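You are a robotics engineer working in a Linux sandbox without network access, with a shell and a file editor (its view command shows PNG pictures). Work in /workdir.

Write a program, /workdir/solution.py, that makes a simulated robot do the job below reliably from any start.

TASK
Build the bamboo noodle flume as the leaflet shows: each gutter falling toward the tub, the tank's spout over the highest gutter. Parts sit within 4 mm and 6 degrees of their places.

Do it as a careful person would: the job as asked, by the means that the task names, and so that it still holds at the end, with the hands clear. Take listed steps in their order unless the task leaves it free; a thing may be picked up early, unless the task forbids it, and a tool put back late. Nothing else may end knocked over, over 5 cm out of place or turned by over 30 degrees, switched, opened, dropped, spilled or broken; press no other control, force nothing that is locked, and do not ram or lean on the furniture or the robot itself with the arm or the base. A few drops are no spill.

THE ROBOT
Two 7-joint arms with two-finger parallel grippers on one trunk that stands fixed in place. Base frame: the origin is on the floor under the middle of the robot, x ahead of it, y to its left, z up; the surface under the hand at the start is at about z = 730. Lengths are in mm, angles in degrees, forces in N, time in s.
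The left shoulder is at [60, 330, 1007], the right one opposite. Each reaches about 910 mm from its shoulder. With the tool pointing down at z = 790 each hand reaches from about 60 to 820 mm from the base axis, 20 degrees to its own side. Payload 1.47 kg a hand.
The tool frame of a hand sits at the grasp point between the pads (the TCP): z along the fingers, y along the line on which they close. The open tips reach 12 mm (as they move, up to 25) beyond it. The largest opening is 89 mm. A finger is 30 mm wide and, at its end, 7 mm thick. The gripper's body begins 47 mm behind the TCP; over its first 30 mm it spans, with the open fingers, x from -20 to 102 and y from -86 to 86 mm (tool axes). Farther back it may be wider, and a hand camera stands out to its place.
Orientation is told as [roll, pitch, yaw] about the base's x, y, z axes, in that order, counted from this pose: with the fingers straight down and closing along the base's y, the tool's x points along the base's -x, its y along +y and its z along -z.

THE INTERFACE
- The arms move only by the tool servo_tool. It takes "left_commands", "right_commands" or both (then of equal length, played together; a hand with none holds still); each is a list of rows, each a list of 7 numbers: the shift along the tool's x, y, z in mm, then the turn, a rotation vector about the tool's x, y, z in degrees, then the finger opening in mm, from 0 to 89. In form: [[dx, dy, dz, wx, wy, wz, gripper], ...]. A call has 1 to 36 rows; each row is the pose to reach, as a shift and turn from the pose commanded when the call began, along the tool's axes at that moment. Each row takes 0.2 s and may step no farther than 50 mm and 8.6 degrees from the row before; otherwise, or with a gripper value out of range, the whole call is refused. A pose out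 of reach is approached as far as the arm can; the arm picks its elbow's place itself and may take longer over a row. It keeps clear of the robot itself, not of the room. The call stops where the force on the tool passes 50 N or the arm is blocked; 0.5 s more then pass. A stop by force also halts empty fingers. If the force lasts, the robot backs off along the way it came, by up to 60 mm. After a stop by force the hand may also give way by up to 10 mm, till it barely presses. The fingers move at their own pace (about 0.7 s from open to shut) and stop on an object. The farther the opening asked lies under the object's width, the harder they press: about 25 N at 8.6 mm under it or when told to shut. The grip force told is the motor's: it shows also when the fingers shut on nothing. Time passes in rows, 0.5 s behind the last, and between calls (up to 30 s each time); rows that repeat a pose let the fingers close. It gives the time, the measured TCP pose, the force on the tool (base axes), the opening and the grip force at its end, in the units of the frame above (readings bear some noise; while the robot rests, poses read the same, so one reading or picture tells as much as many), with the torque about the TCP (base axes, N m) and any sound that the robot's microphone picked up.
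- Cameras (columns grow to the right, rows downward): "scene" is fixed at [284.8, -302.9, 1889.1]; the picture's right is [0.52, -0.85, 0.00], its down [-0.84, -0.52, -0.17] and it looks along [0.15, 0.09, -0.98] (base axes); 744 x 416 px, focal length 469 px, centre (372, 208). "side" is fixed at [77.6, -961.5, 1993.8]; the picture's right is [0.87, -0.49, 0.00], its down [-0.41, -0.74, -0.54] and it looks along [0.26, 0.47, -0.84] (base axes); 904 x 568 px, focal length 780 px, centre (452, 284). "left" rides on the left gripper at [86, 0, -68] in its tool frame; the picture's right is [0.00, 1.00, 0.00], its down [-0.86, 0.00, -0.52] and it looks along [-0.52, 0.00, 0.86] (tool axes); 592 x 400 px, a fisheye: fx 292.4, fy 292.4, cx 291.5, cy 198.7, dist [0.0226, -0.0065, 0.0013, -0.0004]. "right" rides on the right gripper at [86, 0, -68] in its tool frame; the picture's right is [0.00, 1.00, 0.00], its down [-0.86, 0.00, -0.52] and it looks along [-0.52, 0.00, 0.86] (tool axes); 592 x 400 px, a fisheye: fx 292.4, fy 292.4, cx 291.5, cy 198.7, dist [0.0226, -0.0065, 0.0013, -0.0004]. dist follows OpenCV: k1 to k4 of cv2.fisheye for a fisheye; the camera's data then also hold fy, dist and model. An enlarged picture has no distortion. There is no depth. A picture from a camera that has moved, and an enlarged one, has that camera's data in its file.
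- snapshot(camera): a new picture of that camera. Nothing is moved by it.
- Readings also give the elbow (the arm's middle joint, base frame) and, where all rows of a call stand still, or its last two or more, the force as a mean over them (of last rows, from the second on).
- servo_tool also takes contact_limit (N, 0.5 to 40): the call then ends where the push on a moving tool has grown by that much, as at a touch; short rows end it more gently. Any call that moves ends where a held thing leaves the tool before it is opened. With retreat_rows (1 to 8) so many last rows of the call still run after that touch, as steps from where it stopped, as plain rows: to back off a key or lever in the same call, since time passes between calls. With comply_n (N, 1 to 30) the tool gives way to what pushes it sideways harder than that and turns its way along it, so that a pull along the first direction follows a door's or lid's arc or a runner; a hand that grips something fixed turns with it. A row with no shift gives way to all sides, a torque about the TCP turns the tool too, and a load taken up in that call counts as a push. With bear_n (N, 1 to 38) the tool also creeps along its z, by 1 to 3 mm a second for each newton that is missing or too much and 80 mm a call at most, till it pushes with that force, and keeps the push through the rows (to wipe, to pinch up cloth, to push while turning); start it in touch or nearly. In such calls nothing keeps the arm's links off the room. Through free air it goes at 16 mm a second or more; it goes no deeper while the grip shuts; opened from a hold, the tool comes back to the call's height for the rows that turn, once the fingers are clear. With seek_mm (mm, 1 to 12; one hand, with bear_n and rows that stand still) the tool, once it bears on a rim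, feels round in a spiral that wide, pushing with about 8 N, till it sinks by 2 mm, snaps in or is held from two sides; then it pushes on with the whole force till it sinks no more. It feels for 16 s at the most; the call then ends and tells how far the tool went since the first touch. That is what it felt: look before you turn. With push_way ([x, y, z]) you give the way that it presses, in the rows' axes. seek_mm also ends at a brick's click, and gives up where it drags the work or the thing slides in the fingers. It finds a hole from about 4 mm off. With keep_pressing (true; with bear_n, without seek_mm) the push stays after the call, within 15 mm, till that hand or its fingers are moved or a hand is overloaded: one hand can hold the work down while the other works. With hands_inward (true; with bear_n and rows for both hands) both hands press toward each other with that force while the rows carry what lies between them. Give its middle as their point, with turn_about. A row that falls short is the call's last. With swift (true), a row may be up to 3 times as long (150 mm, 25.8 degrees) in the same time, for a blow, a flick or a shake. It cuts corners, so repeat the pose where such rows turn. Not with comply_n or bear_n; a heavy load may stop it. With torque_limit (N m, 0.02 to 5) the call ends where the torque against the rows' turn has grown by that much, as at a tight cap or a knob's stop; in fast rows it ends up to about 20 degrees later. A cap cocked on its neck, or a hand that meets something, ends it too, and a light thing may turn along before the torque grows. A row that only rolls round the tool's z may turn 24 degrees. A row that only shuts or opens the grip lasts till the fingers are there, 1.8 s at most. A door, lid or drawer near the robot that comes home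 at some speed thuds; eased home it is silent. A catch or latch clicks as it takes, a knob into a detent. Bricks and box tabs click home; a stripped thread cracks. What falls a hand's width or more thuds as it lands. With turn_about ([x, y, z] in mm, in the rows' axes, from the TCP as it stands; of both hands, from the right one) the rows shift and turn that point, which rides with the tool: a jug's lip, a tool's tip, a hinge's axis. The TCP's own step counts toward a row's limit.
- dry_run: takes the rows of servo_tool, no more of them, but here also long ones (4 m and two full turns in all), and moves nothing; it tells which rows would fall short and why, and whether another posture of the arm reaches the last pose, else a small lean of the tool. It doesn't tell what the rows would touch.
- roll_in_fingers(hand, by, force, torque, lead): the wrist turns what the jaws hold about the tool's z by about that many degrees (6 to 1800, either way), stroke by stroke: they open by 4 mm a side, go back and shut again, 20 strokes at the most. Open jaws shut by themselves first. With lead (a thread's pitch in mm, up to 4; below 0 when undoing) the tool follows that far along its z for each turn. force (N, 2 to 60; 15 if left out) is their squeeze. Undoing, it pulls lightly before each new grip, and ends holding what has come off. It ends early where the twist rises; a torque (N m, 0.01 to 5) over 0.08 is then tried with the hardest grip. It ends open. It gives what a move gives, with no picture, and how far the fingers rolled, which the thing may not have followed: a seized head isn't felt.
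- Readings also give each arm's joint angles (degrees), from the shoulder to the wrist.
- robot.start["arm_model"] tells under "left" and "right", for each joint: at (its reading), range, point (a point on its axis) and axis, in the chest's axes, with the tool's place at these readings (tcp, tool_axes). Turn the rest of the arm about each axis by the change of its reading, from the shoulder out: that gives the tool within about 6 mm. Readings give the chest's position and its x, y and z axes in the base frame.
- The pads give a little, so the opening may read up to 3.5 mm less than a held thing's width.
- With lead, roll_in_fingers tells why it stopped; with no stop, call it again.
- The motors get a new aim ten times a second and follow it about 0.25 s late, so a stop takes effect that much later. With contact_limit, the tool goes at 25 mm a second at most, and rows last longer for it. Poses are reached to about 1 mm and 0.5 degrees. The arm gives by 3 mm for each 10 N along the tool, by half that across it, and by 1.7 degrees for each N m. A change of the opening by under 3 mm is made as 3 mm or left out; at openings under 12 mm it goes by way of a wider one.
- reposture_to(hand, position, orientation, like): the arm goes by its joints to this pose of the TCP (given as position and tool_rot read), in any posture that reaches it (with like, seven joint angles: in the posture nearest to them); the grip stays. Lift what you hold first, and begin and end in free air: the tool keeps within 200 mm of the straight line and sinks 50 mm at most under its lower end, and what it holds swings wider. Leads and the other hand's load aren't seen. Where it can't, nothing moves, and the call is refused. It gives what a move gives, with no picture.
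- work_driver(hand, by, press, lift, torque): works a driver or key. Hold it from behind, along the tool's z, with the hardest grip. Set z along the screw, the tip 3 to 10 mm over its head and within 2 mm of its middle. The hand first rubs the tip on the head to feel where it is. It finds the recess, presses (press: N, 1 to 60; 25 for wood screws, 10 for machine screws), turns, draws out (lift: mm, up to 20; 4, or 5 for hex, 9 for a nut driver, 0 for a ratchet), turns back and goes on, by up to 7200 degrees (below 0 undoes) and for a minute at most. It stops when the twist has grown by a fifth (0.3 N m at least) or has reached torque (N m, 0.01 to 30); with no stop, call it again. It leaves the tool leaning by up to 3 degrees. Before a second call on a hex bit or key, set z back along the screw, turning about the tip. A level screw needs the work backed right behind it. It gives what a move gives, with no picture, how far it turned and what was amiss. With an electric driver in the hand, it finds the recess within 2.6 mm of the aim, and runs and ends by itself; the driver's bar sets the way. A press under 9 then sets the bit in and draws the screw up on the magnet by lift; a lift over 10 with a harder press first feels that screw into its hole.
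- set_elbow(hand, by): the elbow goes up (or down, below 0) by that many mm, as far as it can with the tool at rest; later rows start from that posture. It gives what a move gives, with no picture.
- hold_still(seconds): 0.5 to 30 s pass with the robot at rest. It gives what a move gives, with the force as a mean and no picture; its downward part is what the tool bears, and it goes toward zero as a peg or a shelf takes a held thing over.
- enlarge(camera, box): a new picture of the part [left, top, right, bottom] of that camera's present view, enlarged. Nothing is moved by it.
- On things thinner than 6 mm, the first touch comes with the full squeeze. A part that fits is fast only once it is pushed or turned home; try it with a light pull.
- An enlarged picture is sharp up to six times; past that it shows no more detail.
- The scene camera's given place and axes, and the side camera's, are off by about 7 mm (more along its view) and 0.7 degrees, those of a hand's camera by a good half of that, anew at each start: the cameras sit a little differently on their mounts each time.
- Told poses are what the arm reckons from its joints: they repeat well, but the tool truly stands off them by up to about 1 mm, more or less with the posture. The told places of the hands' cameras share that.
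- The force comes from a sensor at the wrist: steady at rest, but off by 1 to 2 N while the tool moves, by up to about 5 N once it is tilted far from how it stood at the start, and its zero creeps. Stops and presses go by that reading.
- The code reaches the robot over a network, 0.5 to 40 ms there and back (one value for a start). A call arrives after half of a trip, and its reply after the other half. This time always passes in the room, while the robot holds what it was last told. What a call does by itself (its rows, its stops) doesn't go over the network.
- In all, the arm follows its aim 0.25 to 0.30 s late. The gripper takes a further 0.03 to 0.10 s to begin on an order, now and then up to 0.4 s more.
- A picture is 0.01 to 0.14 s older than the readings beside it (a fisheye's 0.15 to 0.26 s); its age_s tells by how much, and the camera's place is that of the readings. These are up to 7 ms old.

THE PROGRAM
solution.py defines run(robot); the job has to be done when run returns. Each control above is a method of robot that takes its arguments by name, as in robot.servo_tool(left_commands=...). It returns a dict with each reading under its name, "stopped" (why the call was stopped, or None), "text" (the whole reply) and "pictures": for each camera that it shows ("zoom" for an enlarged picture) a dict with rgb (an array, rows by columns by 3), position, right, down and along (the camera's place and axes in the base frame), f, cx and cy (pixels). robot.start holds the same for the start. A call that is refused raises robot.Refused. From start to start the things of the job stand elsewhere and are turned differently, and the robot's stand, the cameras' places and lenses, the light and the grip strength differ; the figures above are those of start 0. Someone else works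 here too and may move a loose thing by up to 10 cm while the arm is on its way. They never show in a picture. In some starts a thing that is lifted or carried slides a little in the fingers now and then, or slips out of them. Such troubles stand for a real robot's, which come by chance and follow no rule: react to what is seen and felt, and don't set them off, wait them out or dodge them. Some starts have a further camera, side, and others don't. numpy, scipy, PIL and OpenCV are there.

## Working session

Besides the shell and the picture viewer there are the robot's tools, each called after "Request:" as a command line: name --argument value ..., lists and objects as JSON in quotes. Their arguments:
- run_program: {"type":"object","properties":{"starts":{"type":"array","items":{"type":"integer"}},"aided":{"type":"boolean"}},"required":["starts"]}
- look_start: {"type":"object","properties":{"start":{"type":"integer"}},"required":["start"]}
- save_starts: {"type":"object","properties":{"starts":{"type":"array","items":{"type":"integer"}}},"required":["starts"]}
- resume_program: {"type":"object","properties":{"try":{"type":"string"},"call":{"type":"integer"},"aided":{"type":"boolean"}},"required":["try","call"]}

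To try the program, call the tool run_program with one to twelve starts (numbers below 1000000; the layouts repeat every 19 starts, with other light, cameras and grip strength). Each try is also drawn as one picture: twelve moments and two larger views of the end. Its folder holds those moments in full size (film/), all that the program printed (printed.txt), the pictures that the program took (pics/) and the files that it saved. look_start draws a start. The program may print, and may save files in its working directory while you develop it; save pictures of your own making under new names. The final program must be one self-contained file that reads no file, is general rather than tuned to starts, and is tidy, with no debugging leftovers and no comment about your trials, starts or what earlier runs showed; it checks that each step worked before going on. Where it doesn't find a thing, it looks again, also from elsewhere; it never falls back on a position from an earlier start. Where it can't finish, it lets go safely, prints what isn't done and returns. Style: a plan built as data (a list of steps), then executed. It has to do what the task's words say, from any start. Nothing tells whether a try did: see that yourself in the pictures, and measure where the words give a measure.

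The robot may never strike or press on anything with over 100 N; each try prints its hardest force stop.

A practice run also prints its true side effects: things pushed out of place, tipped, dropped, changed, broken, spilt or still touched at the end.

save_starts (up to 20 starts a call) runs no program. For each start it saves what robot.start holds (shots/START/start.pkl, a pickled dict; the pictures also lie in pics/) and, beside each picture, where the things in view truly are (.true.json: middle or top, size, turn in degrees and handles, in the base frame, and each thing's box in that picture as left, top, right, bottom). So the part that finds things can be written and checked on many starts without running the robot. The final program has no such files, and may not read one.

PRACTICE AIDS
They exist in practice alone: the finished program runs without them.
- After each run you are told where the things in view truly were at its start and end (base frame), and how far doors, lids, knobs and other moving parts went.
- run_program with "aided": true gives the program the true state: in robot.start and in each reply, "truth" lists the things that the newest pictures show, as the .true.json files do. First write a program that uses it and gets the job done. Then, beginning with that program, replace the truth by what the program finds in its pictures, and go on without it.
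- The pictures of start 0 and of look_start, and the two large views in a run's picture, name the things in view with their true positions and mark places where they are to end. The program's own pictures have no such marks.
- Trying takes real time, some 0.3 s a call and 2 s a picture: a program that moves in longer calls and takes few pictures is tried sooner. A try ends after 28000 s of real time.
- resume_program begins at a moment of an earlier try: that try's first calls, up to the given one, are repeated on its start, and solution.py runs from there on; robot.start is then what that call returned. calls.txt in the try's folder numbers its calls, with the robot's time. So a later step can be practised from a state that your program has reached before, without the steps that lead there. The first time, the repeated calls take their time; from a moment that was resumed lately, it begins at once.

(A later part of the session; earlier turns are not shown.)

```bash
cd /workdir && sed -n 521,1000p solution.py
```

```text
    def project(self, points):
        q, pic = self.camera.into(points), self.picture
        centre = [pic["cx"] - 0.5, pic["cy"] - 0.5]
        if "dist" not in pic:
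            return q[..., :2] / q[..., 2:].clip(5) * pic["f"] + centre
        r = np.hypot(q[..., 0], q[..., 1]) + 1e-9
        a = np.arctan2(r, q[..., 2])
        stretch = a * np.polyval([*pic["dist"][::-1], 1.0], a * a) / r
        return q[..., :2] * stretch[..., None] * [pic["f"], pic["fy"]] + centre

    def without(self, *bodies):
        """The same view with what these clouds of points cover left out."""
        covered = np.zeros(self.free.shape, np.uint8)
        for points in bodies:
            hull = cv2.convexHull(np.rint(self.project(points)).astype(np.int32))
            cv2.fillConvexPoly(covered, hull, 1)
        view, rim = copy.copy(self), 2 * int(2 + self.picture["f"] / 200) + 1
        view.free = self.free & (cv2.dilate(covered, np.ones((rim, rim), np.uint8)) == 0)
        return view

    def pixels(self, points):
        """The flat pixel index of each point, and whether the picture shows that pixel."""
        height, width = self.free.shape
        u, v = np.moveaxis(np.rint(self.project(points)).astype(int), -1, 0)
        index = v.clip(0, height - 1) * width + u.clip(0, width - 1)
        return index, self.free.ravel()[index]

    @cached_property
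    def colours(self):
        """For each pixel, the likelihood of each of the COLOURS."""
        logs = np.log(self.rgb + 10).reshape(-1, 3)
        tints = logs @ np.array([[1 / 3, 1, 0], [1 / 3, -1, 1], [1 / 3, 0, -1]], np.float32)
        index, shown = self.pixels(lattice([250, -900, TABLE], [950, 500, TABLE], 10))
        top = tints[np.unique(index[shown])]
        if len(top) < 100:
            top = tints[self.free.ravel()]
        top = top[top[:, 0] > np.percentile(top[:, 0], 90) - 0.5]
        white = np.array([np.median(top[:, 0]), 0.02, 0.10])
        for width in (0.16, 0.08, 0.05):
            near = np.linalg.norm(top[:, 1:] - white[1:], axis=1) < width
            white = np.median(top[near], 0) if near.sum() > 20 else white
        tints -= white.astype(np.float32)
        odds = np.stack([np.exp(-0.5 * (((tints - mean) / spread) ** 2).sum(1)) / np.prod(spread)
                         for mean, spread in np.float32(list(COLOURS.values()))], -1)
        return odds / (odds.sum(1, keepdims=True) + 1.0)


class Field:
    """The colours that several views see on level planes over a patch of the table."""

    STEP, LAYER, PAD = 4.0, 8.0, 82

    def __init__(self, views, lo, hi):
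        self.views, self.lo, self.hi = views, lo, hi
        axes = [np.arange(a, b, self.STEP) for a, b in zip(lo, hi)]
        self.spots = np.stack(np.meshgrid(*axes, indexing="ij"), -1)
        self.layers, self.planes = {}, {}

    def layer(self, level):
        if level not in self.layers:
            points = np.insert(self.spots, 2, TABLE + level * self.LAYER, -1)
            total = np.zeros((*points.shape[:2], len(COLOURS)), np.float32)
            weights = np.full(points.shape[:2], 1e-9, np.float32)
            for view in self.views:
                distance = np.linalg.norm(points - view.camera.p, axis=-1)
                near = distance < 700
                index, shown = view.pixels(points[near])
                weight = np.float32(shown * (300 / distance[near].clip(200)) ** 4)
                total[near] += view.colours[index] * weight[:, None]
                weights[near] += weight
            self.layers[level] = total / weights[..., None]
        return self.layers[level]

    def plane(self, colours, z):
        key = colours, round(z / self.LAYER)
        if key not in self.planes:
            channels = [list(COLOURS).index(c) for c in colours]
            self.planes[key] = np.pad(self.layer(key[1])[..., channels].sum(-1), self.PAD)
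        return self.planes[key]

    def score(self, marks, stance):
        """For each spot, how well a thing's marks match if it is there in that stance."""
        rows, columns = self.spots.shape[:2]
        total = np.zeros((rows, columns), np.float32)
        for colours, weight, points in marks:
            for x, y, z in stance.out(points).tolist():
                i, j = self.PAD + round(x / self.STEP), self.PAD + round(y / self.STEP)
                total += weight / len(points) * self.plane(colours, z)[i:i + rows, j:j + columns]
        return total

    def search(self, marks, stances, count):
        """The best few poses for a thing with these marks, as (score, pose), the best first."""
        best = np.full(self.spots.shape[:2], -np.inf, np.float32)
        which = np.zeros(best.shape, int)
        for k, stance in enumerate(stances):
            score = self.score(marks, stance)
            which[score > best] = k
            best = np.maximum(best, score)
        found = []
        for _ in range(count):
            at = np.unravel_index(best.argmax(), best.shape)
            found.append((best[at], stances[which[at]].shifted([*self.spots[at], TABLE])))
            best[np.linalg.norm(self.spots - self.spots[at], axis=-1) < 24] = -np.inf
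        return found

    def search_upright(self, shape, count):
        step = np.clip(np.degrees(8 / shape.radius), 2, 10)
        stances = [Pose(R=spin(angle)) for angle in np.arange(0, shape.period or 1, step)]
        return self.search(shape.marks, stances, count)

    def search_fallen(self, shape, levels, count):
        """The same for a part in any attitude, with its lowest point at one of the levels."""
        if shape.name == "gutter":
            attitudes = [turn(pitch * EY) @ turn(roll * EX)
                         for pitch in (-18, 0, 18) for roll in range(0, 360, 36)]
        else:
            attitudes = [turn(tilt * EY) @ spin(angle) for tilt in range(0, 181, 15)
                         for angle in range(30, shape.period or 31, 60)]
        found = []
        for R in attitudes:
            rest = shape.at_rest(R)
            stances = [Pose(level * EZ, spin(a)) * rest for level in levels for a in range(0, 360, 9)]
            found += self.search(shape.marks_when_turned(R), stances, 2)
        return sorted(found, key=lambda result: -result[0])[:count]


class Trace:
    """How strong an edge a view shows at each offset across each point of a thing's outline."""

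    def __init__(self, view, thing, relief, reach):
        eye, pose = view.camera.p, thing.pose
        points, tangents = thing.shape.outline(pose.into(eye))
        points, tangents = pose.out(points), tangents @ pose.R.T
        keep = view.pixels(points)[1] & (np.linalg.norm(points - eye, axis=1) < 560)
        keep &= np.linalg.norm(np.cross(unit(points - eye), tangents), axis=1) > 0.2
        keep[keep] = ~relief.hides(points[keep], eye)
        self.points, tangents = points[keep], tangents[keep]
        self.across = unit(np.cross(self.points - eye, tangents))
        self.offsets = np.linspace(-reach, reach, 49)
        self.response, self.sigma = np.zeros((0, 49)), np.zeros(0)
        if keep.any():
            at = view.project(self.points)
            normal = unit(view.project(self.points + tangents) - at)[:, ::-1] * [1, -1]
            scale = ((view.project(self.points + self.across) - at) * normal).sum(1)
            where = np.float32(at[:, None] + (normal * scale[:, None])[:, None] * self.offsets[:, None])
            change = sum(cv2.remap(slope, where, None, cv2.INTER_CUBIC) * normal[:, k, None, None]
                         for k, slope in enumerate(view.slopes))
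            grey = change.mean(-1, keepdims=True)
            self.response = np.linalg.norm(grey + 2.5 * (change - grey), axis=-1)
            self.sigma = np.hypot(0.15, 0.3 / scale)

    def rates(self, about):
        """How far each point moves across the outline for a shift (mm) and a turn (degrees)."""
        return np.hstack([self.across, np.radians(np.cross(self.points - about, self.across))])

    def edges(self, expected, width):
        """The offset of the edge near the expected one at each point, and the weight it merits."""
        r, step = self.response, self.offsets[1] - self.offsets[0]
        width = np.maximum(width, 3 * self.sigma)[:, None]
        peak = (r[:, 1:-1] >= r[:, :-2]) & (r[:, 1:-1] > r[:, 2:])
        miss = (self.offsets[1:-1] - np.reshape(expected, (-1, 1))) / width
        merit = peak * r[:, 1:-1] * np.exp(-0.5 * miss ** 2)
        k, rows = merit.argmax(1) + 1, np.arange(len(r))
        before, at, after = r[rows, k - 1], r[rows, k], r[rows, k + 1]
        fraction = np.clip(0.5 * (before - after) / (before - 2 * at + after - 1e-9), -0.5, 0.5)
        return self.offsets[k] + step * fraction, np.clip(merit.max(1) / 0.04 - 0.3, 0, 1)


def best_motion(traces, rates):
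    """Tries motions with each component in -1..1; returns that which lays most points on edges."""
    response = np.vstack([t.response for t in traces])
    response = response / (response + 0.05)
    offsets, rng = traces[0].offsets, np.random.default_rng(0)
    rows, leaders = np.arange(len(response)), np.zeros((1, rates.shape[1]))
    for spread, blur in ((1, 2.5), (0.35, 1.5), (0.12, 0.7), (0.04, 0.5)):
        smooth = gaussian_filter1d(response, blur, axis=1)
        smooth[:, [0, -1]] = 0
        trials = leaders[rng.integers(len(leaders), size=900)]
        trials = np.vstack([leaders, trials + rng.uniform(-spread, spread, trials.shape)])
        k = np.rint((trials @ rates.T - offsets[0]) / (offsets[1] - offsets[0])).astype(int)
        merit = smooth[rows, k.clip(0, len(offsets) - 1)].sum(1) - 1.5 * (trials ** 2).sum(1)
        leaders = trials[np.argsort(-merit)[:10]]
    return leaders[0]


def robust_solve(rates, offsets, weights, sigma, start, stiffness):
    """Least squares that gives little weight to far-off offsets and is drawn lightly to zero."""
    x = start
    for _ in range(6):
        w = weights / sigma ** 2 / (1 + ((rates @ x - offsets) / (2 * sigma)) ** 2)
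        x = np.linalg.solve(rates.T * w @ rates + np.diag(stiffness + 0 * x), rates.T @ (w * offsets))
    return x


def motions(shifts=(), turns=()):
    """The ways that a fit may move a thing: shifts (mm) and turns (degrees) at their largest."""
    return np.array([[*v, 0, 0, 0] for v in shifts] + [[0, 0, 0, *v] for v in turns], float)


def sliding(shape, reach=7.0):
    """The motions of a thing that stands on the table."""
    swing = min(10.0, np.degrees(reach / shape.radius))
    return motions([reach * EX, reach * EY], [swing * EZ] if shape.period else [])


def tumbling(shape, R, reach=7.0):
    """The motions of a thing in the attitude R that rests on who knows what."""
    arms = shape.cloud - shape.height / 2 * EZ
    turns = [R[:, k] * min(20.0, np.degrees(reach / np.linalg.norm(np.delete(arms, k, 1), axis=1).max()))
             for k in range(3 if shape.period else 2)]
    return motions(reach * np.diag([1, 1, 1.5]), turns)


def fit(thing, views, relief, ways, reach, about, least):
    """Moves the thing so that its outline lies on the pictures' edges.

    Returns the share of the outline that then has an edge (0 if fewer than the least number of its
    points are in sight), and the evidence: by how much the outline with an edge outweighs that without.
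    """
    about = thing.middle if about is None else about
    for stage, width in enumerate((1.2, 0.7, 0.5)):
        traces = [Trace(view, thing, relief, 3.5 if stage else reach) for view in views]
        traces = [t for t in traces if len(t.points)]
        if sum(len(t.points) for t in traces) < least:
            return 0.0, -np.inf
        parts = [t.rates(about) @ ways.T for t in traces]
        rates, sigma = np.vstack(parts), np.concatenate([t.sigma for t in traces])
        x = np.zeros(len(ways)) if stage else best_motion(traces, rates)
        offsets, weights = np.hstack([t.edges(part @ x, width) for t, part in zip(traces, parts)])
        x = robust_solve(rates, offsets, weights, sigma, x, 4.0)
        thing.pose = thing.pose.turned(turn(x @ ways[:, 3:]), about).shifted(x @ ways[:, :3])
    on_edge = weights * (np.abs(rates @ x - offsets) < 0.3 + 2.5 * sigma)
    return float(np.average(on_edge, weights=1 / sigma)), float(((on_edge - 0.4) / sigma).sum())


def best_fit(kind, starts, views, relief, ways, reach=6.0, about=None, least=14):
    """Fits a thing from each of several poses, of which the first is the likeliest; returns the
    quality and the thing for the fit with the most evidence."""
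    things = [Thing(kind, start) for start in starts]
    qualities, evidence = np.transpose([fit(t, views, relief, ways, reach, about, least) for t in things])
    evidence[0] *= 1.05
    return qualities[evidence.argmax()], things[evidence.argmax()]


def share_in_sight(thing, view, relief):
    """The share of a thing's outline in a view that no other thing hides."""
    clear, whole = (len(Trace(view, thing, others, 1.0).points) for others in (relief, Relief([])))
    return clear / max(whole, 1)


def shows_spin(thing, view, relief):
    """Whether a view has edges at enough of those points of an outline that a spin would move."""
    trace = Trace(view, thing, relief, 3.5)
    telling = np.abs(trace.rates(thing.middle)[:, 3:] @ thing.pose.R[:, 2]) > 0.3
    offsets, weights = trace.edges(0.0, 0.5)
    return weights[telling & (np.abs(offsets) < 0.8)].sum() > 7


def calibrate(mount, views, pose, relief):
    """Corrects a camera's mount by its views of the board; returns the board's pose as it sees it.

    In the first rounds each view is matched to the board on its own, within a wide reach.
    """
    board, ways = Thing("board", pose), motions([EX, EY], [EZ])
    stiffness = np.array([0.01, 0.01, 0.01, 1, 1, 1, 30, 30, 30])
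    for reach, width in ((14, 1.5), (8, 1.5), (0, 1.2), (0, 0.7), (0, 0.5)):
        blocks, found, sigmas = [], [], []
        for view in views:
            trace = Trace(view, board, relief, 4.0 + 1.2 * reach)
            if len(trace.points) < 80:
                continue
            expected = 0.0
            if reach:
                free = trace.rates(trace.points.mean(0)) @ motions(reach * np.eye(3), [reach / 8 * EZ]).T
                expected = free @ best_motion([trace], free)
            by_mount = -trace.rates(view.camera.p) @ np.kron(np.eye(2), view.camera.R)
            blocks.append(np.hstack([trace.rates(board.middle) @ ways.T, by_mount]))
            found.append(trace.edges(expected, width))
            sigmas.append(trace.sigma * (3 if reach else 1))
        if not blocks:
            break
        rates, (offsets, weights) = np.vstack(blocks), np.hstack(found)
        x = np.linalg.solve(rates.T * weights @ rates + np.diag(stiffness), rates.T @ (weights * offsets))
        x = robust_solve(rates, offsets, weights, np.concatenate(sigmas), x, stiffness)
        board.pose = board.pose.turned(spin(x[2]), board.middle).shifted([x[0], x[1], 0])
        mount += x[3:]
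    return board.pose


def presence(thing, view, relief):
    """The share of the thing's own colours that shows at its place; None if that is out of sight."""
    shares = []
    for colours, weight, points in thing.marks:
        if weight > 0 and "table" not in colours:
            points = thing.pose.out(points)
            index, shown = view.pixels(points)
            shown &= np.linalg.norm(points - view.camera.p, axis=1) < 480
            shown &= unit(view.camera.p - points)[:, 2] > 0.6
            shown &= ~relief.hides(points, view.camera.p)
            if shown.mean() < 0.7:
                return None
            channels = [list(COLOURS).index(c) for c in colours]
            shares.append(view.colours[index[shown]][:, channels].sum(1).mean())
    return max(shares)


# ---------------------------------------------------------------------------------------------
# What is where
# ---------------------------------------------------------------------------------------------

POSTS = ("tank post", "long post", "medium post", "short post")
FITTINGS = ("board", "rack", "leaflet", "carton")
STOCK = Counter({**dict.fromkeys(SHAPES, 1), "cup": 2, "gutter": 3, **dict.fromkeys(POSTS[1:], 2)})


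class World:
    def __init__(self):
        self.things = []
        self.footholds = []                         # spots where parts were seen to stand
        self.last_seen = {}                         # kind: where a part of it went missing

    @property
    def board(self):
        return next((t for t in self.things if t.kind == "board"), None)

    def relief(self, *without):
        return Relief([t for t in self.things if t not in without])

    def loose(self, kind=None):
        return [t for t in self.things
                if t.seat is None and t.kind not in FITTINGS and kind in (None, t.kind)]

    def missing(self):
        return STOCK - Counter(t.kind for t in self.things)

    def forget(self, thing):
        self.things.remove(thing)
        self.last_seen[thing.kind] = thing.middle

    def set_board(self, pose):
        self.board.pose = pose
        for thing in self.things:
            if thing.seat is not None:
                thing.pose = pose * thing.seat

    def strays(self):
        """The loose parts that lie on the board, the highest first."""
        board = Relief([self.board])
        return sorted((t for t in self.loose() if board.under(t.hull).max() > TABLE), key=lambda t: -t.top)

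    def neighbours(self, things):
        """The other loose parts that are close to these, the closest first."""
        points = np.vstack([np.full(3, np.inf), *[t.hull[::5] for t in things]])[:, :2]
        gaps = {t: cdist(t.hull[::5, :2], points).min() for t in self.loose() if t not in things}
        return sorted((t for t in gaps if gaps[t] < 50), key=gaps.get)

    def is_taken(self, thing):
        """Whether known things fill the room that this one would need."""
        cells, heights = thing.cells()
        tops = self.relief().top[cells]
        if thing.tilt > 15:
            return np.mean(np.abs(tops - heights) < 8) > 0.4
        return np.mean(tops > thing.pose.p[2] + BOARD_TOP - HOLE_FLOOR + 3) > 0.3

    def is_covered(self, thing):
        cells, heights = thing.cells()
        return np.mean(self.relief(thing, self.board).top[cells] > heights) > 0.5

    def could_rest(self, thing):
        """Whether it touches the table or known things so that they would bear it."""
        hull, middle = thing.hull, thing.middle
        contacts = np.float32(hull[hull[:, 2] < self.relief(thing).under(hull, 4) + 7, :2])
        return (len(contacts) > 0 and middle[2] > TABLE + 8
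                and cv2.pointPolygonTest(cv2.convexHull(contacts), tuple(middle[:2]), True) > -15)

    def supports(self, kind, pose):
        """The heights that a thing of that kind may stand at, at the place of this pose."""
        fittings = Relief([t for t in self.things if t.kind in FITTINGS])
        if kind in FITTINGS or fittings.under(pose.p, 8) <= TABLE:
            return [TABLE]
        return [TABLE, TABLE + BOARD_TOP, TABLE + (HOLE_FLOOR if kind in POSTS else RECESS_FLOOR)]

    def examine(self, kind, pose, fallen, views, relief):
        """Fits a thing of that kind near a rough pose; returns the fit's quality and the thing.

        Posts differ only in length, so an upright one may turn out to be of another kind.
        """
        shape = SHAPES[kind]
        if not len(shape.edges):
            return 0.6, Thing(kind, pose)
        views = sorted(views, key=lambda v: np.linalg.norm((v.camera.p - pose.p)[:2]))[:7]
        for kinds in ([kind], POSTS if kind in POSTS and not fallen else [kind]):
            if fallen:
                starts, ways = [pose], tumbling(shape, pose.R, 8)
            else:
                starts, ways = [pose.at_height(z) for z in self.supports(kind, pose)], sliding(shape)
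            starts = [other for start in starts for other in shape.lookalikes(start)]
            quality, thing = max((best_fit(k, starts, views, relief, ways, 10, least=50) for k in kinds),
                                 key=lambda result: result[0])
            if quality < (0.2 if fallen else 0.3):
                break
            pose = thing.pose
        return quality, thing

    def guesses(self, kind, field, fallen_too):
        """Rough (score, pose, whether fallen) for the missing things of a kind, by their colours."""
        shape, spare = SHAPES[kind], 5 if kind in POSTS else 0 if kind in FITTINGS else 2
        found = [(*result, False) for result in field.search_upright(shape, self.missing()[kind] + spare)]
        if fallen_too and kind not in FITTINGS:
            alike = [t.hull for t in self.things
                     if t.kind not in FITTINGS and set(t.shape.colours) & set(shape.colours)]
            rest = Field([view.without(*alike) for view in field.views], field.lo, field.hi)
            built = max([t.top - TABLE for t in self.things if t.seat], default=0)
            levels = [0, BOARD_TOP, *np.arange(45, built, 30)]
            found += [(*result, True) for result in rest.search_fallen(shape, levels, 16)]
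            if shape.colours == self.board.shape.colours:
                spots = self.board.pose.out(lattice([-290, -65, 0], [290, 65, 0], 16))
                inside = ((field.lo < spots[:, :2]) & (spots[:, :2] < field.hi)).all(1)
                found += [(0.6, Pose(spot), False) for spot in spots[inside]]
        return [guess for guess in found if guess[0] > 0.4]

    def candidates(self, kinds, field, fallen_too):
        """Things that may be the missing ones of these kinds, the likeliest first."""
        relief, found = self.relief(), []
        for kind in filter(self.missing().get, kinds):
            for score, pose, fallen in self.guesses(kind, field, fallen_too):
                quality, thing = self.examine(kind, pose, fallen, field.views, relief)
                if score * quality > (0.2 if kind in FITTINGS else 0.38):
                    if not fallen or self.could_rest(thing):
                        found.append((quality + 0.3 * score - 0.1 * fallen, thing))
        return [thing for _, thing in sorted(found, key=lambda candidate: -candidate[0])]

    def discover(self, views, lo=WORK_LO, hi=WORK_HI, kinds=tuple(SHAPES), fallen_too=False):
        """Adds the missing things that the views show in a patch of the table, and yields each."""
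        field = Field(views, np.maximum(lo, WORK_LO), np.minimum(hi, WORK_HI))
        for group in [(k,) for k in kinds if k not in POSTS] + [[k for k in kinds if k in POSTS]]:
            for thing in self.candidates(group, field, fallen_too):
                if self.missing()[thing.kind] and (thing.kind in FITTINGS or not self.is_taken(thing)):
                    self.things.append(thing)
                    yield thing

    def take_stock(self, views, kinds=tuple(SHAPES)):
        """Adds the things that stand on the table, and notes where the parts among them stand."""
        self.footholds += [t.pose.p[:2] for t in self.discover(views, kinds=kinds) if t.kind not in FITTINGS]

    def forget_absent(self, view):
        """Drops the loose parts that a view doesn't show at their places; returns them."""
        absent = []
        for thing in self.loose():
            if np.linalg.norm(thing.middle - view.camera.p) < 480:
                share = presence(thing, view, self.relief(thing))
                if share is not None and share < 0.4:
                    absent.append(thing)
                    self.forget(thing)
        return absent

    def resting_places(self, thing, R=np.eye(3)):
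        """Free poses for a thing in an attitude, between the spots where parts have stood. Fallen
        parts are given more room, as they are harder to take."""
        hull, relief = cv2.convexHull(np.float32(self.footholds)), self.relief(thing)
        fallen = Relief([t for t in self.loose() if t.tilt > 15 and t is not thing])
        spots = [p for p in lattice(WORK_LO, WORK_HI, 20) if cv2.pointPolygonTest(hull, tuple(p), True) > 5]
        angles = range(0, 360, 45 if R[2, 2] < 0.9 else 90 if thing.shape.period else 360)
        rest, used = thing.shape.at_rest(R), []
        for spot in sorted(spots, key=lambda p: np.linalg.norm(p - [450, 0])):
            if all(np.linalg.norm(spot - other) > 55 for other in used):
                for angle in angles:
                    pose = Pose([*spot, TABLE], spin(angle)) * rest
                    points = pose.out(thing.shape.cloud[::11])
                    if max(relief.under(points, 20).max(), fallen.under(points, 60).max()) <= TABLE:
                        used.append(spot)
                        yield pose


# ---------------------------------------------------------------------------------------------
# The arms
# ---------------------------------------------------------------------------------------------

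class Trouble(Exception):
```

```bash
cd /workdir && sed -n 1000,1480p solution.py
```

```text
class Trouble(Exception):
    """Something didn't go as planned; the step is begun again from a fresh look."""


class Slipped(Trouble):
    """The part has left the fingers."""


class Moved(Trouble):
    """A thing isn't where it was thought to be."""


FINGERS_DOWN = np.diag([1.0, -1.0, -1.0])
TOLD_ZERO = np.diag([-1.0, 1.0, -1.0])
CAMERA_AT, CAMERA_PITCH = np.array([86.0, 0.0, -68.0]), 31.0
TALLEST_PART = 170.0


def attitude(heading, lean=0.0, roll=0.0):
    """The camera is on the side of the heading; with a lean the fingers point that way too."""
    return Rotation.from_euler("ZXY", [heading, roll, -lean], degrees=True).as_matrix() @ FINGERS_DOWN


def ramp(excess, scale):
    return (max(excess, 0.0) / scale) ** 2


class Hand:
    UPPER_ARM, FOREARM, WRIST_LENGTH, WRIST_OFFSET, FOREARM_KINK = 297.7, 351.2, 247.0, 76.0, 12.75

    def __init__(self, robot, side):
        self.robot, self.side = robot, side
        self.sign = 1 if side == "left" else -1
        self.shoulder = np.array([60.0, 330.0 * self.sign, 1007.0])
        self.mount = np.zeros(6)
        self.load = None                            # the part in the fingers
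        self.held = None                            # its pose in the tool's frame
        self.grip = None                            # the way that it is held
        self.whole_view = None                      # the last picture that wasn't enlarged
        self.parked = self.at_rest = self.fell_short = False
        self.read(robot.start)
        self.opening = float(np.clip(self.gap, 0, 89))

    def read(self, reply):
        told = Rotation.from_euler("xyz", reply[f"{self.side}_tool_rot"], degrees=True)
        self.tool = Pose(reply[f"{self.side}_position"], told.as_matrix() @ TOLD_ZERO)
        self.gap, self.elbow = reply[f"{self.side}_finger_gap"], reply[f"{self.side}_elbow"]
        self.joints, self.at_rest = np.array(reply[f"{self.side}_joint angles"]), False
        if self.load:
            self.load.pose = self.tool * self.held

    def call(self, control, **arguments):
        try:
            reply = getattr(self.robot, control)(**arguments)
        except self.robot.Refused as refusal:
            raise Trouble(f"the robot refused {control}: {refusal}") from None
        if control not in ("snapshot", "enlarge"):
            self.read(reply)
        return reply

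    def azimuth(self, point):
        return bearing(point - self.shoulder)

    @property
    def is_wound_up(self):
        """Whether the shoulder has twisted toward its stops, the wrist has flipped over, or the
        arm has fallen short of a goal since it was last unfolded."""
        return abs(self.joints[2]) > 90 or self.joints[5] < 0 or self.fell_short

    # What the arm can do

    def posture(self, tool):
        """With the elbow up: the wrist, the elbow, the wrist's bend and the hand's twist."""
        x, _, z = tool.R.T
        heel = tool.p - self.WRIST_LENGTH * z
        forearm = unit(heel - self.shoulder)
        for _ in range(3):
            offset = unit(forearm - forearm @ z * z)
            wrist = heel - self.WRIST_OFFSET * offset
            span = np.linalg.norm(wrist - self.shoulder)
            ahead = (wrist - self.shoulder) / span
            up = unit(EZ - ahead[2] * ahead)
            cosine = (self.FOREARM ** 2 + span ** 2 - self.UPPER_ARM ** 2) / (2 * self.FOREARM * span)
            dip = np.arccos(np.clip(cosine, -1, 1))
            axis = dip + np.radians(self.FOREARM_KINK)
            forearm = np.cos(axis) * ahead - np.sin(axis) * up
        elbow = wrist - self.FOREARM * (np.cos(dip) * ahead - np.sin(dip) * up)
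        bend = np.degrees(np.arctan2(-z @ (np.sin(axis) * ahead + np.cos(axis) * up), z @ forearm))
        return wrist, elbow, bend, angle_between(x, offset)

    def spare_reach(self, tool):
        return self.UPPER_ARM + self.FOREARM - np.linalg.norm(self.posture(tool)[0] - self.shoulder)

    def strain(self, tool):
        """0 for an easy pose, more near the arm's limits, infinite beyond them."""
        wrist, _, bend, twist = self.posture(tool)
        span = np.linalg.norm(wrist - self.shoulder)
        spare = self.UPPER_ARM + self.FOREARM - span
        off_other_arm = np.hypot(*(wrist - self.shoulder * [1, -1, 1])[:2])
        if spare < 5 or span < 170 or off_other_arm < 240 or not 10 < bend < 150 or twist > 160:
            return np.inf
        return (ramp(45 - spare, 20) + ramp(230 - span, 30) + ramp(300 - off_other_arm, 40)
                + ramp(30 - bend, 10) + ramp(twist - 90, 40))

    def body_points(self, tool):
        """Points of the gripper's body and of the forearm's underside."""
        wrist, elbow, _, _ = self.posture(tool)
        side = 45 * unit(np.cross(wrist - elbow, EZ))
        under = [spaced(wrist, elbow, 20) + shift for shift in (-62 * EZ, side - 40 * EZ, -side - 40 * EZ)]
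        return np.vstack([tool.out(GRIPPER_BODY), *under])

    def crowding(self, tool, gaps, relief):
        """0 if the hand has ample room at and above this pose, infinite if it would touch."""
        fingers = tool.out(np.vstack([p for gap in gaps for p in finger_parts(round(gap))]))
        body, least = self.body_points(tool), np.inf
        for margin, cost in ((2, 9), (4, 5), (8, 2), (12, 0.7), (20, 0)):
            if ((fingers[:, 2] < relief.under(fingers, margin) + 1).any()
                    or (body[:, 2] < relief.under(body, margin + 4) + margin / 2 + 4).any()):
                break
            least = cost
        return least

    def clear_height(self, tool, relief, margin, floor=TABLE):
        """The lowest height of this pose at which hand and load clear everything by the margin."""
        own = [*finger_parts(round(self.gap)), *finger_parts(round(self.opening))]
        if self.load:
            own.append(self.held.out(self.load.shape.cloud[::23]))
        points = np.vstack([tool.out(np.vstack(own)), self.body_points(tool)])
        ground = np.maximum(relief.under(points, margin), floor)
        return tool.p[2] + (ground + margin - points[:, 2]).max()

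    def within_reach(self, tool):
        """The pose, drawn toward the shoulder as far as the arm needs."""
        inward = unit((self.shoulder - tool.p) * [1, 1, 0])
        for _ in range(40):
            if self.spare_reach(tool) > 20:
                break
            tool = tool.shifted(10 * inward)
        return tool

    def top_reach(self, tool, height):
        """That height, or else the highest above the pose at which the arm can hold the tool so."""
        while height > tool.p[2] and self.spare_reach(tool.at_height(height)) < 8:
            height -= 5
        return height

    def between(self, a, b, step, turn_step):
        """Poses from a (left out) to b; the hand turns the way that keeps clear of its stop."""
        ends = []
        for pose in (a, b):
            angles = Rotation.from_matrix(pose.R @ FINGERS_DOWN).as_euler("ZXY", degrees=True)
            azimuth = self.azimuth(pose.p - self.WRIST_LENGTH * pose.R[:, 2])
            ends.append(np.r_[pose.p, azimuth + wrap(angles[0] - azimuth), -angles[2], angles[1]])
        change = ends[1] - ends[0]
        count = np.ceil(max(np.linalg.norm(change[:3]) / step, np.abs(change[3:]).sum() / turn_step, 1))
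        return [Pose(v[:3], attitude(*v[3:])) for v in np.linspace(*ends, int(count) + 1)[1:]]

    def route(self, goal, relief, floor):
        """Waypoints that rise, cross over everything and come down above the goal."""
        start, best = self.tool, None
        if np.linalg.norm((goal.p - start.p)[:2]) < 25:
            floor = TABLE
        for margin, pull in itertools.product((26, 14, 8), (0, 60, 130, 220)):
            corners = [start, goal]
            if pull:
                corners[1:1] = [c.shifted(pull * unit((self.shoulder - c.p) * [1, 1, 0]))
                                if self.spare_reach(c) < 200 else c for c in corners]
            track = [start] + [p for a, b in zip(corners, corners[1:]) for p in self.between(a, b, 22, 7)]
            heights = np.array([max(self.clear_height(p, relief, margin),
                                    self.top_reach(p, self.clear_height(p, relief, margin, floor - margin)))
                                for p in track])
            heights[[0, -1]] = np.maximum(heights[[0, -1]], [start.p[2], goal.p[2]])
            padded = np.pad(heights, 1, "edge")
            heights = np.max([padded[:-2], heights, padded[2:]], 0)
            heights = np.minimum(np.maximum.accumulate(heights), np.maximum.accumulate(heights[::-1])[::-1])
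            track = [p.at_height(z) for p, z in zip(track, heights)]
            spare = min(self.spare_reach(p) for p in track)
            if best is None or spare > best[0]:
                best = spare, track
            if spare > 6:
                break
        return best[1]

    def viewpoint(self, point, relief, distance, aside, slant):
        """The cost and the pose to look down on a point at a slant; aside turns it round that point."""
        options = []
        for lean, swing in itertools.product(range(-10, 31 + slant, 10), (0, -30, 30, -60, 60)):
            heading = self.azimuth(point) + aside + swing
            R = attitude(heading, lean)
            sight = attitude(heading, lean - CAMERA_PITCH + 8)[:, 2]
            wish = Pose(point - distance * sight - R @ CAMERA_AT, R)
            tool = self.within_reach(wish)
            tool = self.within_reach(tool.at_height(max(tool.p[2], self.clear_height(tool, relief, 26))))
            cost = np.linalg.norm(tool.p - wish.p) / 40 + abs(abs(lean - 25) - slant) / 12 + abs(swing) / 40
            options.append((cost + self.strain(tool), tool))
        return min(options, key=lambda option: option[0])

    # What the arm does

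    def send(self, poses, **options):
        """Follows poses that lie a row apart; returns why the arm stopped, or None."""
        self.parked = False
        for first in range(0, len(poses), 20):
            rows, undo = [], self.tool.inverse()
            for pose in self.between(self.tool, poses[first], 48, 8.3) + poses[first + 1:first + 20]:
                move = undo * pose
                rotation = Rotation.from_matrix(move.R).as_rotvec(degrees=True)
                rows.append([*map(float, move.p), *map(float, rotation), self.opening])
            reply = self.call("servo_tool", **{f"{self.side}_commands": rows}, **options)
            if self.load and (self.gap < self.grip.least_gap or "left the tool" in str(reply["stopped"])):
                raise Slipped(f"the {self.load.kind} slipped out of the fingers")
            if reply["stopped"]:
                return reply["stopped"]
            if np.linalg.norm(self.tool.p - pose.p) > 8:
                break
        return None

    def go(self, *waypoints, careful=False):
        """Moves through free air; if careful, slowly and only till it touches something."""
        step = 5 if careful else 30 if self.load else 40
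        poses = [p for a, b in zip((self.tool, *waypoints), waypoints)
                 for p in self.between(a, b, step, step / 4 if careful else 7.5)]
        if self.send(poses, **({"contact_limit": 8} if careful else {})):
            raise Trouble(f"the {self.side} hand met something on its way")
        if np.linalg.norm(self.tool.p - waypoints[-1].p) > 8:
            self.fell_short = True
            raise Trouble(f"the {self.side} arm can't reach its goal")

    def raise_elbow(self):
        sag = self.posture(self.tool)[1][2] - self.elbow[2]
        if sag > 40:
            self.call("set_elbow", hand=self.side, by=float(sag))

    def travel(self, goal, relief, floor=None, careful=False):
        """Goes to a pose over everything that is known, and no lower than the floor."""
        track = self.route(goal, relief, floor or TABLE + (70 if self.load else TALLEST_PART + 10))
        if track[0].p[2] > self.tool.p[2] + 2:
            self.go(track[0])
        self.raise_elbow()
        self.go(*track[1:])
        self.raise_elbow()
        if track[-1].p[2] > goal.p[2] + 2:
            self.go(goal, careful=careful)

    def settle(self, goal, point):
        """Goes to a nearby pose and corrects it till a point of the tool's frame is in line."""
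        self.go(goal, careful=True)
        for _ in range(3):
            miss = (goal.out(point) - self.tool.out(point)) * [1, 1, 0]
            if np.linalg.norm(miss) < 0.5:
                break
            self.go(self.tool.shifted(miss))

    def feel(self, shift, limit, step):
        """Goes straight on till it touches; returns whether it did."""
        poses = self.between(self.tool, self.tool.shifted(shift), step, 7.5)
        return self.send(poses, contact_limit=limit) is not None

    def rise(self, by):
        """Goes straight up, as far of that as the arm can."""
        height = max(self.top_reach(self.tool, self.tool.p[2] + by), self.tool.p[2] + min(by, 15))
        self.send(self.between(self.tool, self.tool.at_height(height), 30, 7.5))

    def set_opening(self, opening):
        self.opening = float(opening)
        self.send([self.tool] * 2)

    def look(self, points=None):
        """The camera's whole view, or an enlarged one of what lies around the points."""
        if not self.at_rest:
            self.call("hold_still", seconds=0.5)
            self.at_rest = True
        if points is None:
            picture = self.call("snapshot", camera=self.side)["pictures"][self.side]
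            self.whole_view = View(picture, self.tool, self.gap, self.mount)
            return self.whole_view
        whole = self.whole_view
        pixels = whole.project(whole.tool.out(self.tool.into(points)))
        size = np.array(whole.free.shape[::-1]) - 1
        lo = np.clip(pixels.min(0) - 14, 0, size - 100)
        hi = np.clip(pixels.max(0) + 14, lo + 100, size)
        reply = self.call("enlarge", camera=self.side, box=[int(v) for v in (*lo, *hi)])
        return View(reply["pictures"]["zoom"], self.tool, self.gap, self.mount)

    def rest_pose(self):
        place = np.array([240.0, 640.0 * self.sign, 1080.0])
        return Pose(place, attitude(self.azimuth(place), 10))

    def unfold(self):
        """Goes to the rest pose, in a posture with the elbow up and the joints in mid-range."""
        self.opening, self.fell_short = 89.0, False
        self.rise(max(1080 - self.tool.p[2], 1))
        rest = self.rest_pose()
        told = Rotation.from_matrix(rest.R @ TOLD_ZERO).as_euler("xyz", degrees=True)
        like = [-self.sign * self.azimuth(rest.p), -10, 0, 110, 0, 70, 0]
        try:
            self.call("reposture_to", hand=self.side, position=rest.p.tolist(),
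                      orientation=told.tolist(), like=like)
        except Trouble:
            self.send(self.between(self.tool, rest, 40, 7.5))
        self.parked = np.linalg.norm(self.tool.p - rest.p) < 30

    def park(self, relief):
        if not self.parked:
            try:
                self.travel(self.rest_pose(), relief)
                self.parked = not self.is_wound_up
            except Trouble as trouble:
                print(f"Parking: {trouble}")
        if not self.parked:
            self.unfold()


# ---------------------------------------------------------------------------------------------
# Choosing hand and grasp
# ---------------------------------------------------------------------------------------------

class Grip(namedtuple("Grip", "anchor depth slope width play leans cost overhang", defaults=[0, np.inf])):
    """A way to hold a part.

    anchor: where the pads meet its upper edge; depth: how far below that they reach; slope: of a
    wall that is pinched; play: room at each side of the open fingers; overhang: how far leaning
    pads may reach past the anchor, which lets them take the part where it lies on its side.
    """

    @property
    def opening(self):
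        return min(self.width + 2 * self.play, 89)

    @property
    def least_gap(self):
        return max(self.width - 12, 0.3 * self.width)


LEANS, GUTTER_LEANS = (-30, -15, 0, 10, 20, 30, 40, 50), (-40, -30, -15, 0, 15, 30, 40)
ACROSS_LEANS = (-105, -90, -75, 75, 90, 105)
LYING_LEANS = (-52, -45, -38, -30, 45, 52, 60, *ACROSS_LEANS)


def post_grips(length):
    """A post is held at its shoulder. One that lies may also be taken across, anywhere along it,
    and a short one by its two ends, which needs no room beside it."""
    shoulder = length - PEG
    grips = [Grip((0, 0, shoulder), 32, 0, 28, 8, LEANS),
             Grip((0, 0, shoulder), 32, 0, 28, 7, LYING_LEANS, 3, 10.5)]
    grips += [Grip((0, 0, z), 32, 0, 28, 7, ACROSS_LEANS, cost + abs(z - 10 - length / 2) / 30, overhang)
              for z in np.arange(25, shoulder, 24) for cost, overhang in ((1, 10.5), (5, 4.5))]
    if shoulder < 86:
        grips += [Grip((x, 14, shoulder / 2), 6.5, 90, shoulder, 6, (0,), 18 + bool(x)) for x in (0, -7, 7)]
    return grips


GRIPS = {
    **{kind: post_grips(SHAPES[kind].height) for kind in POSTS},
    "gutter": [Grip(GUTTER_FRAME.p, 26, 0, 44, 8, GUTTER_LEANS),
               *[Grip(GUTTER_FRAME.out(x * EX), 15, 0, 44, 7, GUTTER_LEANS, 2 + abs(x) / 30)
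                 for x in (0, -50, 50)],
               *[Grip(GUTTER_FRAME.out([x, 19.8, 0]), 13, 21, 6, 5, GUTTER_LEANS, 6 + abs(x) / 30)
                 for x in (0, -40, 40)]],
    "tank": [Grip((0, 0, 80), 32, 0, 54, 8, LEANS),
             Grip((0, 0, 80), 36, 0, 54, 7, LYING_LEANS, 3, 18),
             Grip((0, 0, 80), 36, 0, 54, 7, LYING_LEANS, 7, 5),
             Grip((0, 0, 21), 30, 0, 54, 7, ACROSS_LEANS, 7, 5),
             Grip((0, 27, 40), 20, 90, 80, 4.5, (0,), 12)],
    "cup": [Grip((0, 0, 55), 28, 0, 55, 8, LEANS),
            Grip((0, 23, 55), 18, 6, 8.5, 5, LEANS[:-1], 1.5),
            Grip((0, 0, 55), 30, 0, 55, 7, LYING_LEANS, 5, 18),
            Grip((0, 0, 55), 30, 0, 55, 7, LYING_LEANS, 9, 4),
            Grip((0, 25, 27.5), 18, 90, 55, 7, (0,), 12)],
    "lid": [Grip((0, 0, 27), 12, 0, 17.4, 9, LEANS)],
    "tub": [Grip((0, 51.6, 37.3), 20, 16, 7, 9.5, LEANS[:-1])],
    "basket": [Grip((0, 45.8, 43), 10, 19.5, 5.5, 6, LEANS[:-1])],
}

# grasp: the tool in the part's frame; direct: whether the goal is the part's place in the flume.
Plan = namedtuple("Plan", "cost hand thing grip grasp goal direct", defaults=[True])


@lru_cache(maxsize=None)
def grasps(kind):
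    """(cost, grip, tool pose in the part's frame) for the ways to hold a part, the best first."""
    found = []
    headings = {0: (0,), 180: (0, 180), 360: range(0, 360, 15)}[SHAPES[kind].period]
    for grip in GRIPS[kind] + [grip._replace(play=3.5, cost=grip.cost + 3) for grip in GRIPS[kind]]:
        tip = tip_length(grip.width)
        pad = lattice([-15, 0, tip - 38], [15, 0, tip], 1)
        for lean, side in itertools.product(grip.leans, (-1, 1) if grip.slope else (1,)):
            R = attitude(0, lean)
            x, _, z = (pad @ R.T).T
            ahead = -1 if lean < 0 else 1
            advance = min(-ahead * x[z <= z.min() + grip.depth].mean(), grip.overhang - (ahead * x).max())
            tool = Pose([ahead * advance, 0, -grip.depth - z.min()], R)
            wall = Pose(np.multiply(grip.anchor, [1, side, 1]), turn(-side * grip.slope * EX))
            cost = grip.cost + min((lean / (18 if grip.depth < 13 else 28)) ** 2, 8) + (lean < 0) * 0.3
            found += [(cost, grip, wall * Pose(R=spin(heading)) * tool) for heading in headings]
    return sorted(found, key=lambda grasp: grasp[0])


def way_out(pose, tool):
    """The way that the fingers leave a part: up, or along themselves if it isn't upright."""
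    return EZ if pose.R[2, 2] > 0.99 else -tool.R[:, 2]


def end_cost(hand, grip, pose, tool, relief):
    """The cost of taking or leaving a part at a pose, with the tool at the other pose: the arm's
    strain, the want of room for the hand, and what blocks the camera's sight."""
    hover = tool.shifted((grip.depth + 25) * way_out(pose, tool))
    cost = hand.strain(tool) if tool.R[2, 2] < -0.45 else np.inf
    if cost < np.inf:
        cost = max(cost, hand.strain(hover))
    if cost < np.inf:
        cost += hand.crowding(tool, (grip.width, grip.opening), relief)
    if cost < np.inf:
        cost += min(hand.strain(tool.shifted(130 * EZ)), 4) / 4
        cost += 8 * relief.hides(tool.p + ring(15, 15, 6), tool.out(CAMERA_AT)).mean()
        if pose.R[2, 2] <= 0.99:
            cost += hand.crowding(hover, (grip.opening,), relief) / 4
    return cost + abs(wrap(bearing(tool.R[:, 0]) - hand.azimuth(tool.p))) / 150


def best_spin(hand, grip, grasp, kind, pose, relief, shunned=()):
    """The cost and the spin of a part at a pose that suits a grasp best, if the part is round.

    Grasps cost more for each of the shunned (hand, tool attitude) pairs that they resemble.
    """
    options = []
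    for angle in (0,) if SHAPES[kind].period else bearing(pose.R[2]) + np.arange(0, 360, 10):
        turned = Pose(R=spin(angle))
        tool = pose * turned * grasp
        dislike = sum(1 + 3 * np.allclose(tool.R, R, atol=0.25) for h, R in shunned if h is hand)
        options.append((end_cost(hand, grip, pose, tool, relief) + dislike, turned))
    return min(options, key=lambda option: option[0])


def plan_moves(hands, thing, goals, relief, shunned=()):
    """For each goal that one hand can bring a thing to, the cheapest plan."""
    options = list(itertools.product(grasps(thing.kind), hands))

    @lru_cache(maxsize=None)
    def taking(k):
        (_, grip, grasp), hand = options[k]
        return best_spin(hand, grip, grasp, thing.kind, thing.pose, relief, shunned)

    for goal in goals:
        best = Plan(np.inf, *[None] * 5)
        for k, ((cost, grip, grasp), hand) in enumerate(options):
            if cost >= best.cost:
                break
            extra, at_start = taking(k)
            if cost + extra < best.cost:
                leaving, at_goal = best_spin(hand, grip, grasp, thing.kind, goal, relief)
                if cost + extra + leaving < best.cost:
                    best = Plan(cost + extra + leaving, hand, thing, grip, at_start * grasp,
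                                goal * at_goal * at_start.inverse())
        if best.hand:
            yield best


# ---------------------------------------------------------------------------------------------
# The job
# ---------------------------------------------------------------------------------------------

# seat: the part's origin in the board's frame; entry: how far above the seat it meets what takes
# it; drop: how far above the seat it is let go; needs: the steps that it rests on or overlaps.
Step = namedtuple("Step", "name kind seat entry drop needs")


def post_step(number, kind):
    seat = (POST_XS[number - 1], FLUME_Y, HOLE_FLOOR)
    return Step(f"post {number}", kind, seat, BOARD_TOP - HOLE_FLOOR, 0, ())


def shoulder_of(post):
    return HOLE_FLOOR + SHAPES[post].height - PEG


def gutter_step(name, number, post, *overlapped):
    seat = (np.mean(POST_XS[number - 1:number + 1]), FLUME_Y, shoulder_of(post))
    return Step(name, "gutter", seat, PEG, 0, (f"post {number}", f"post {number + 1}", *overlapped))
```

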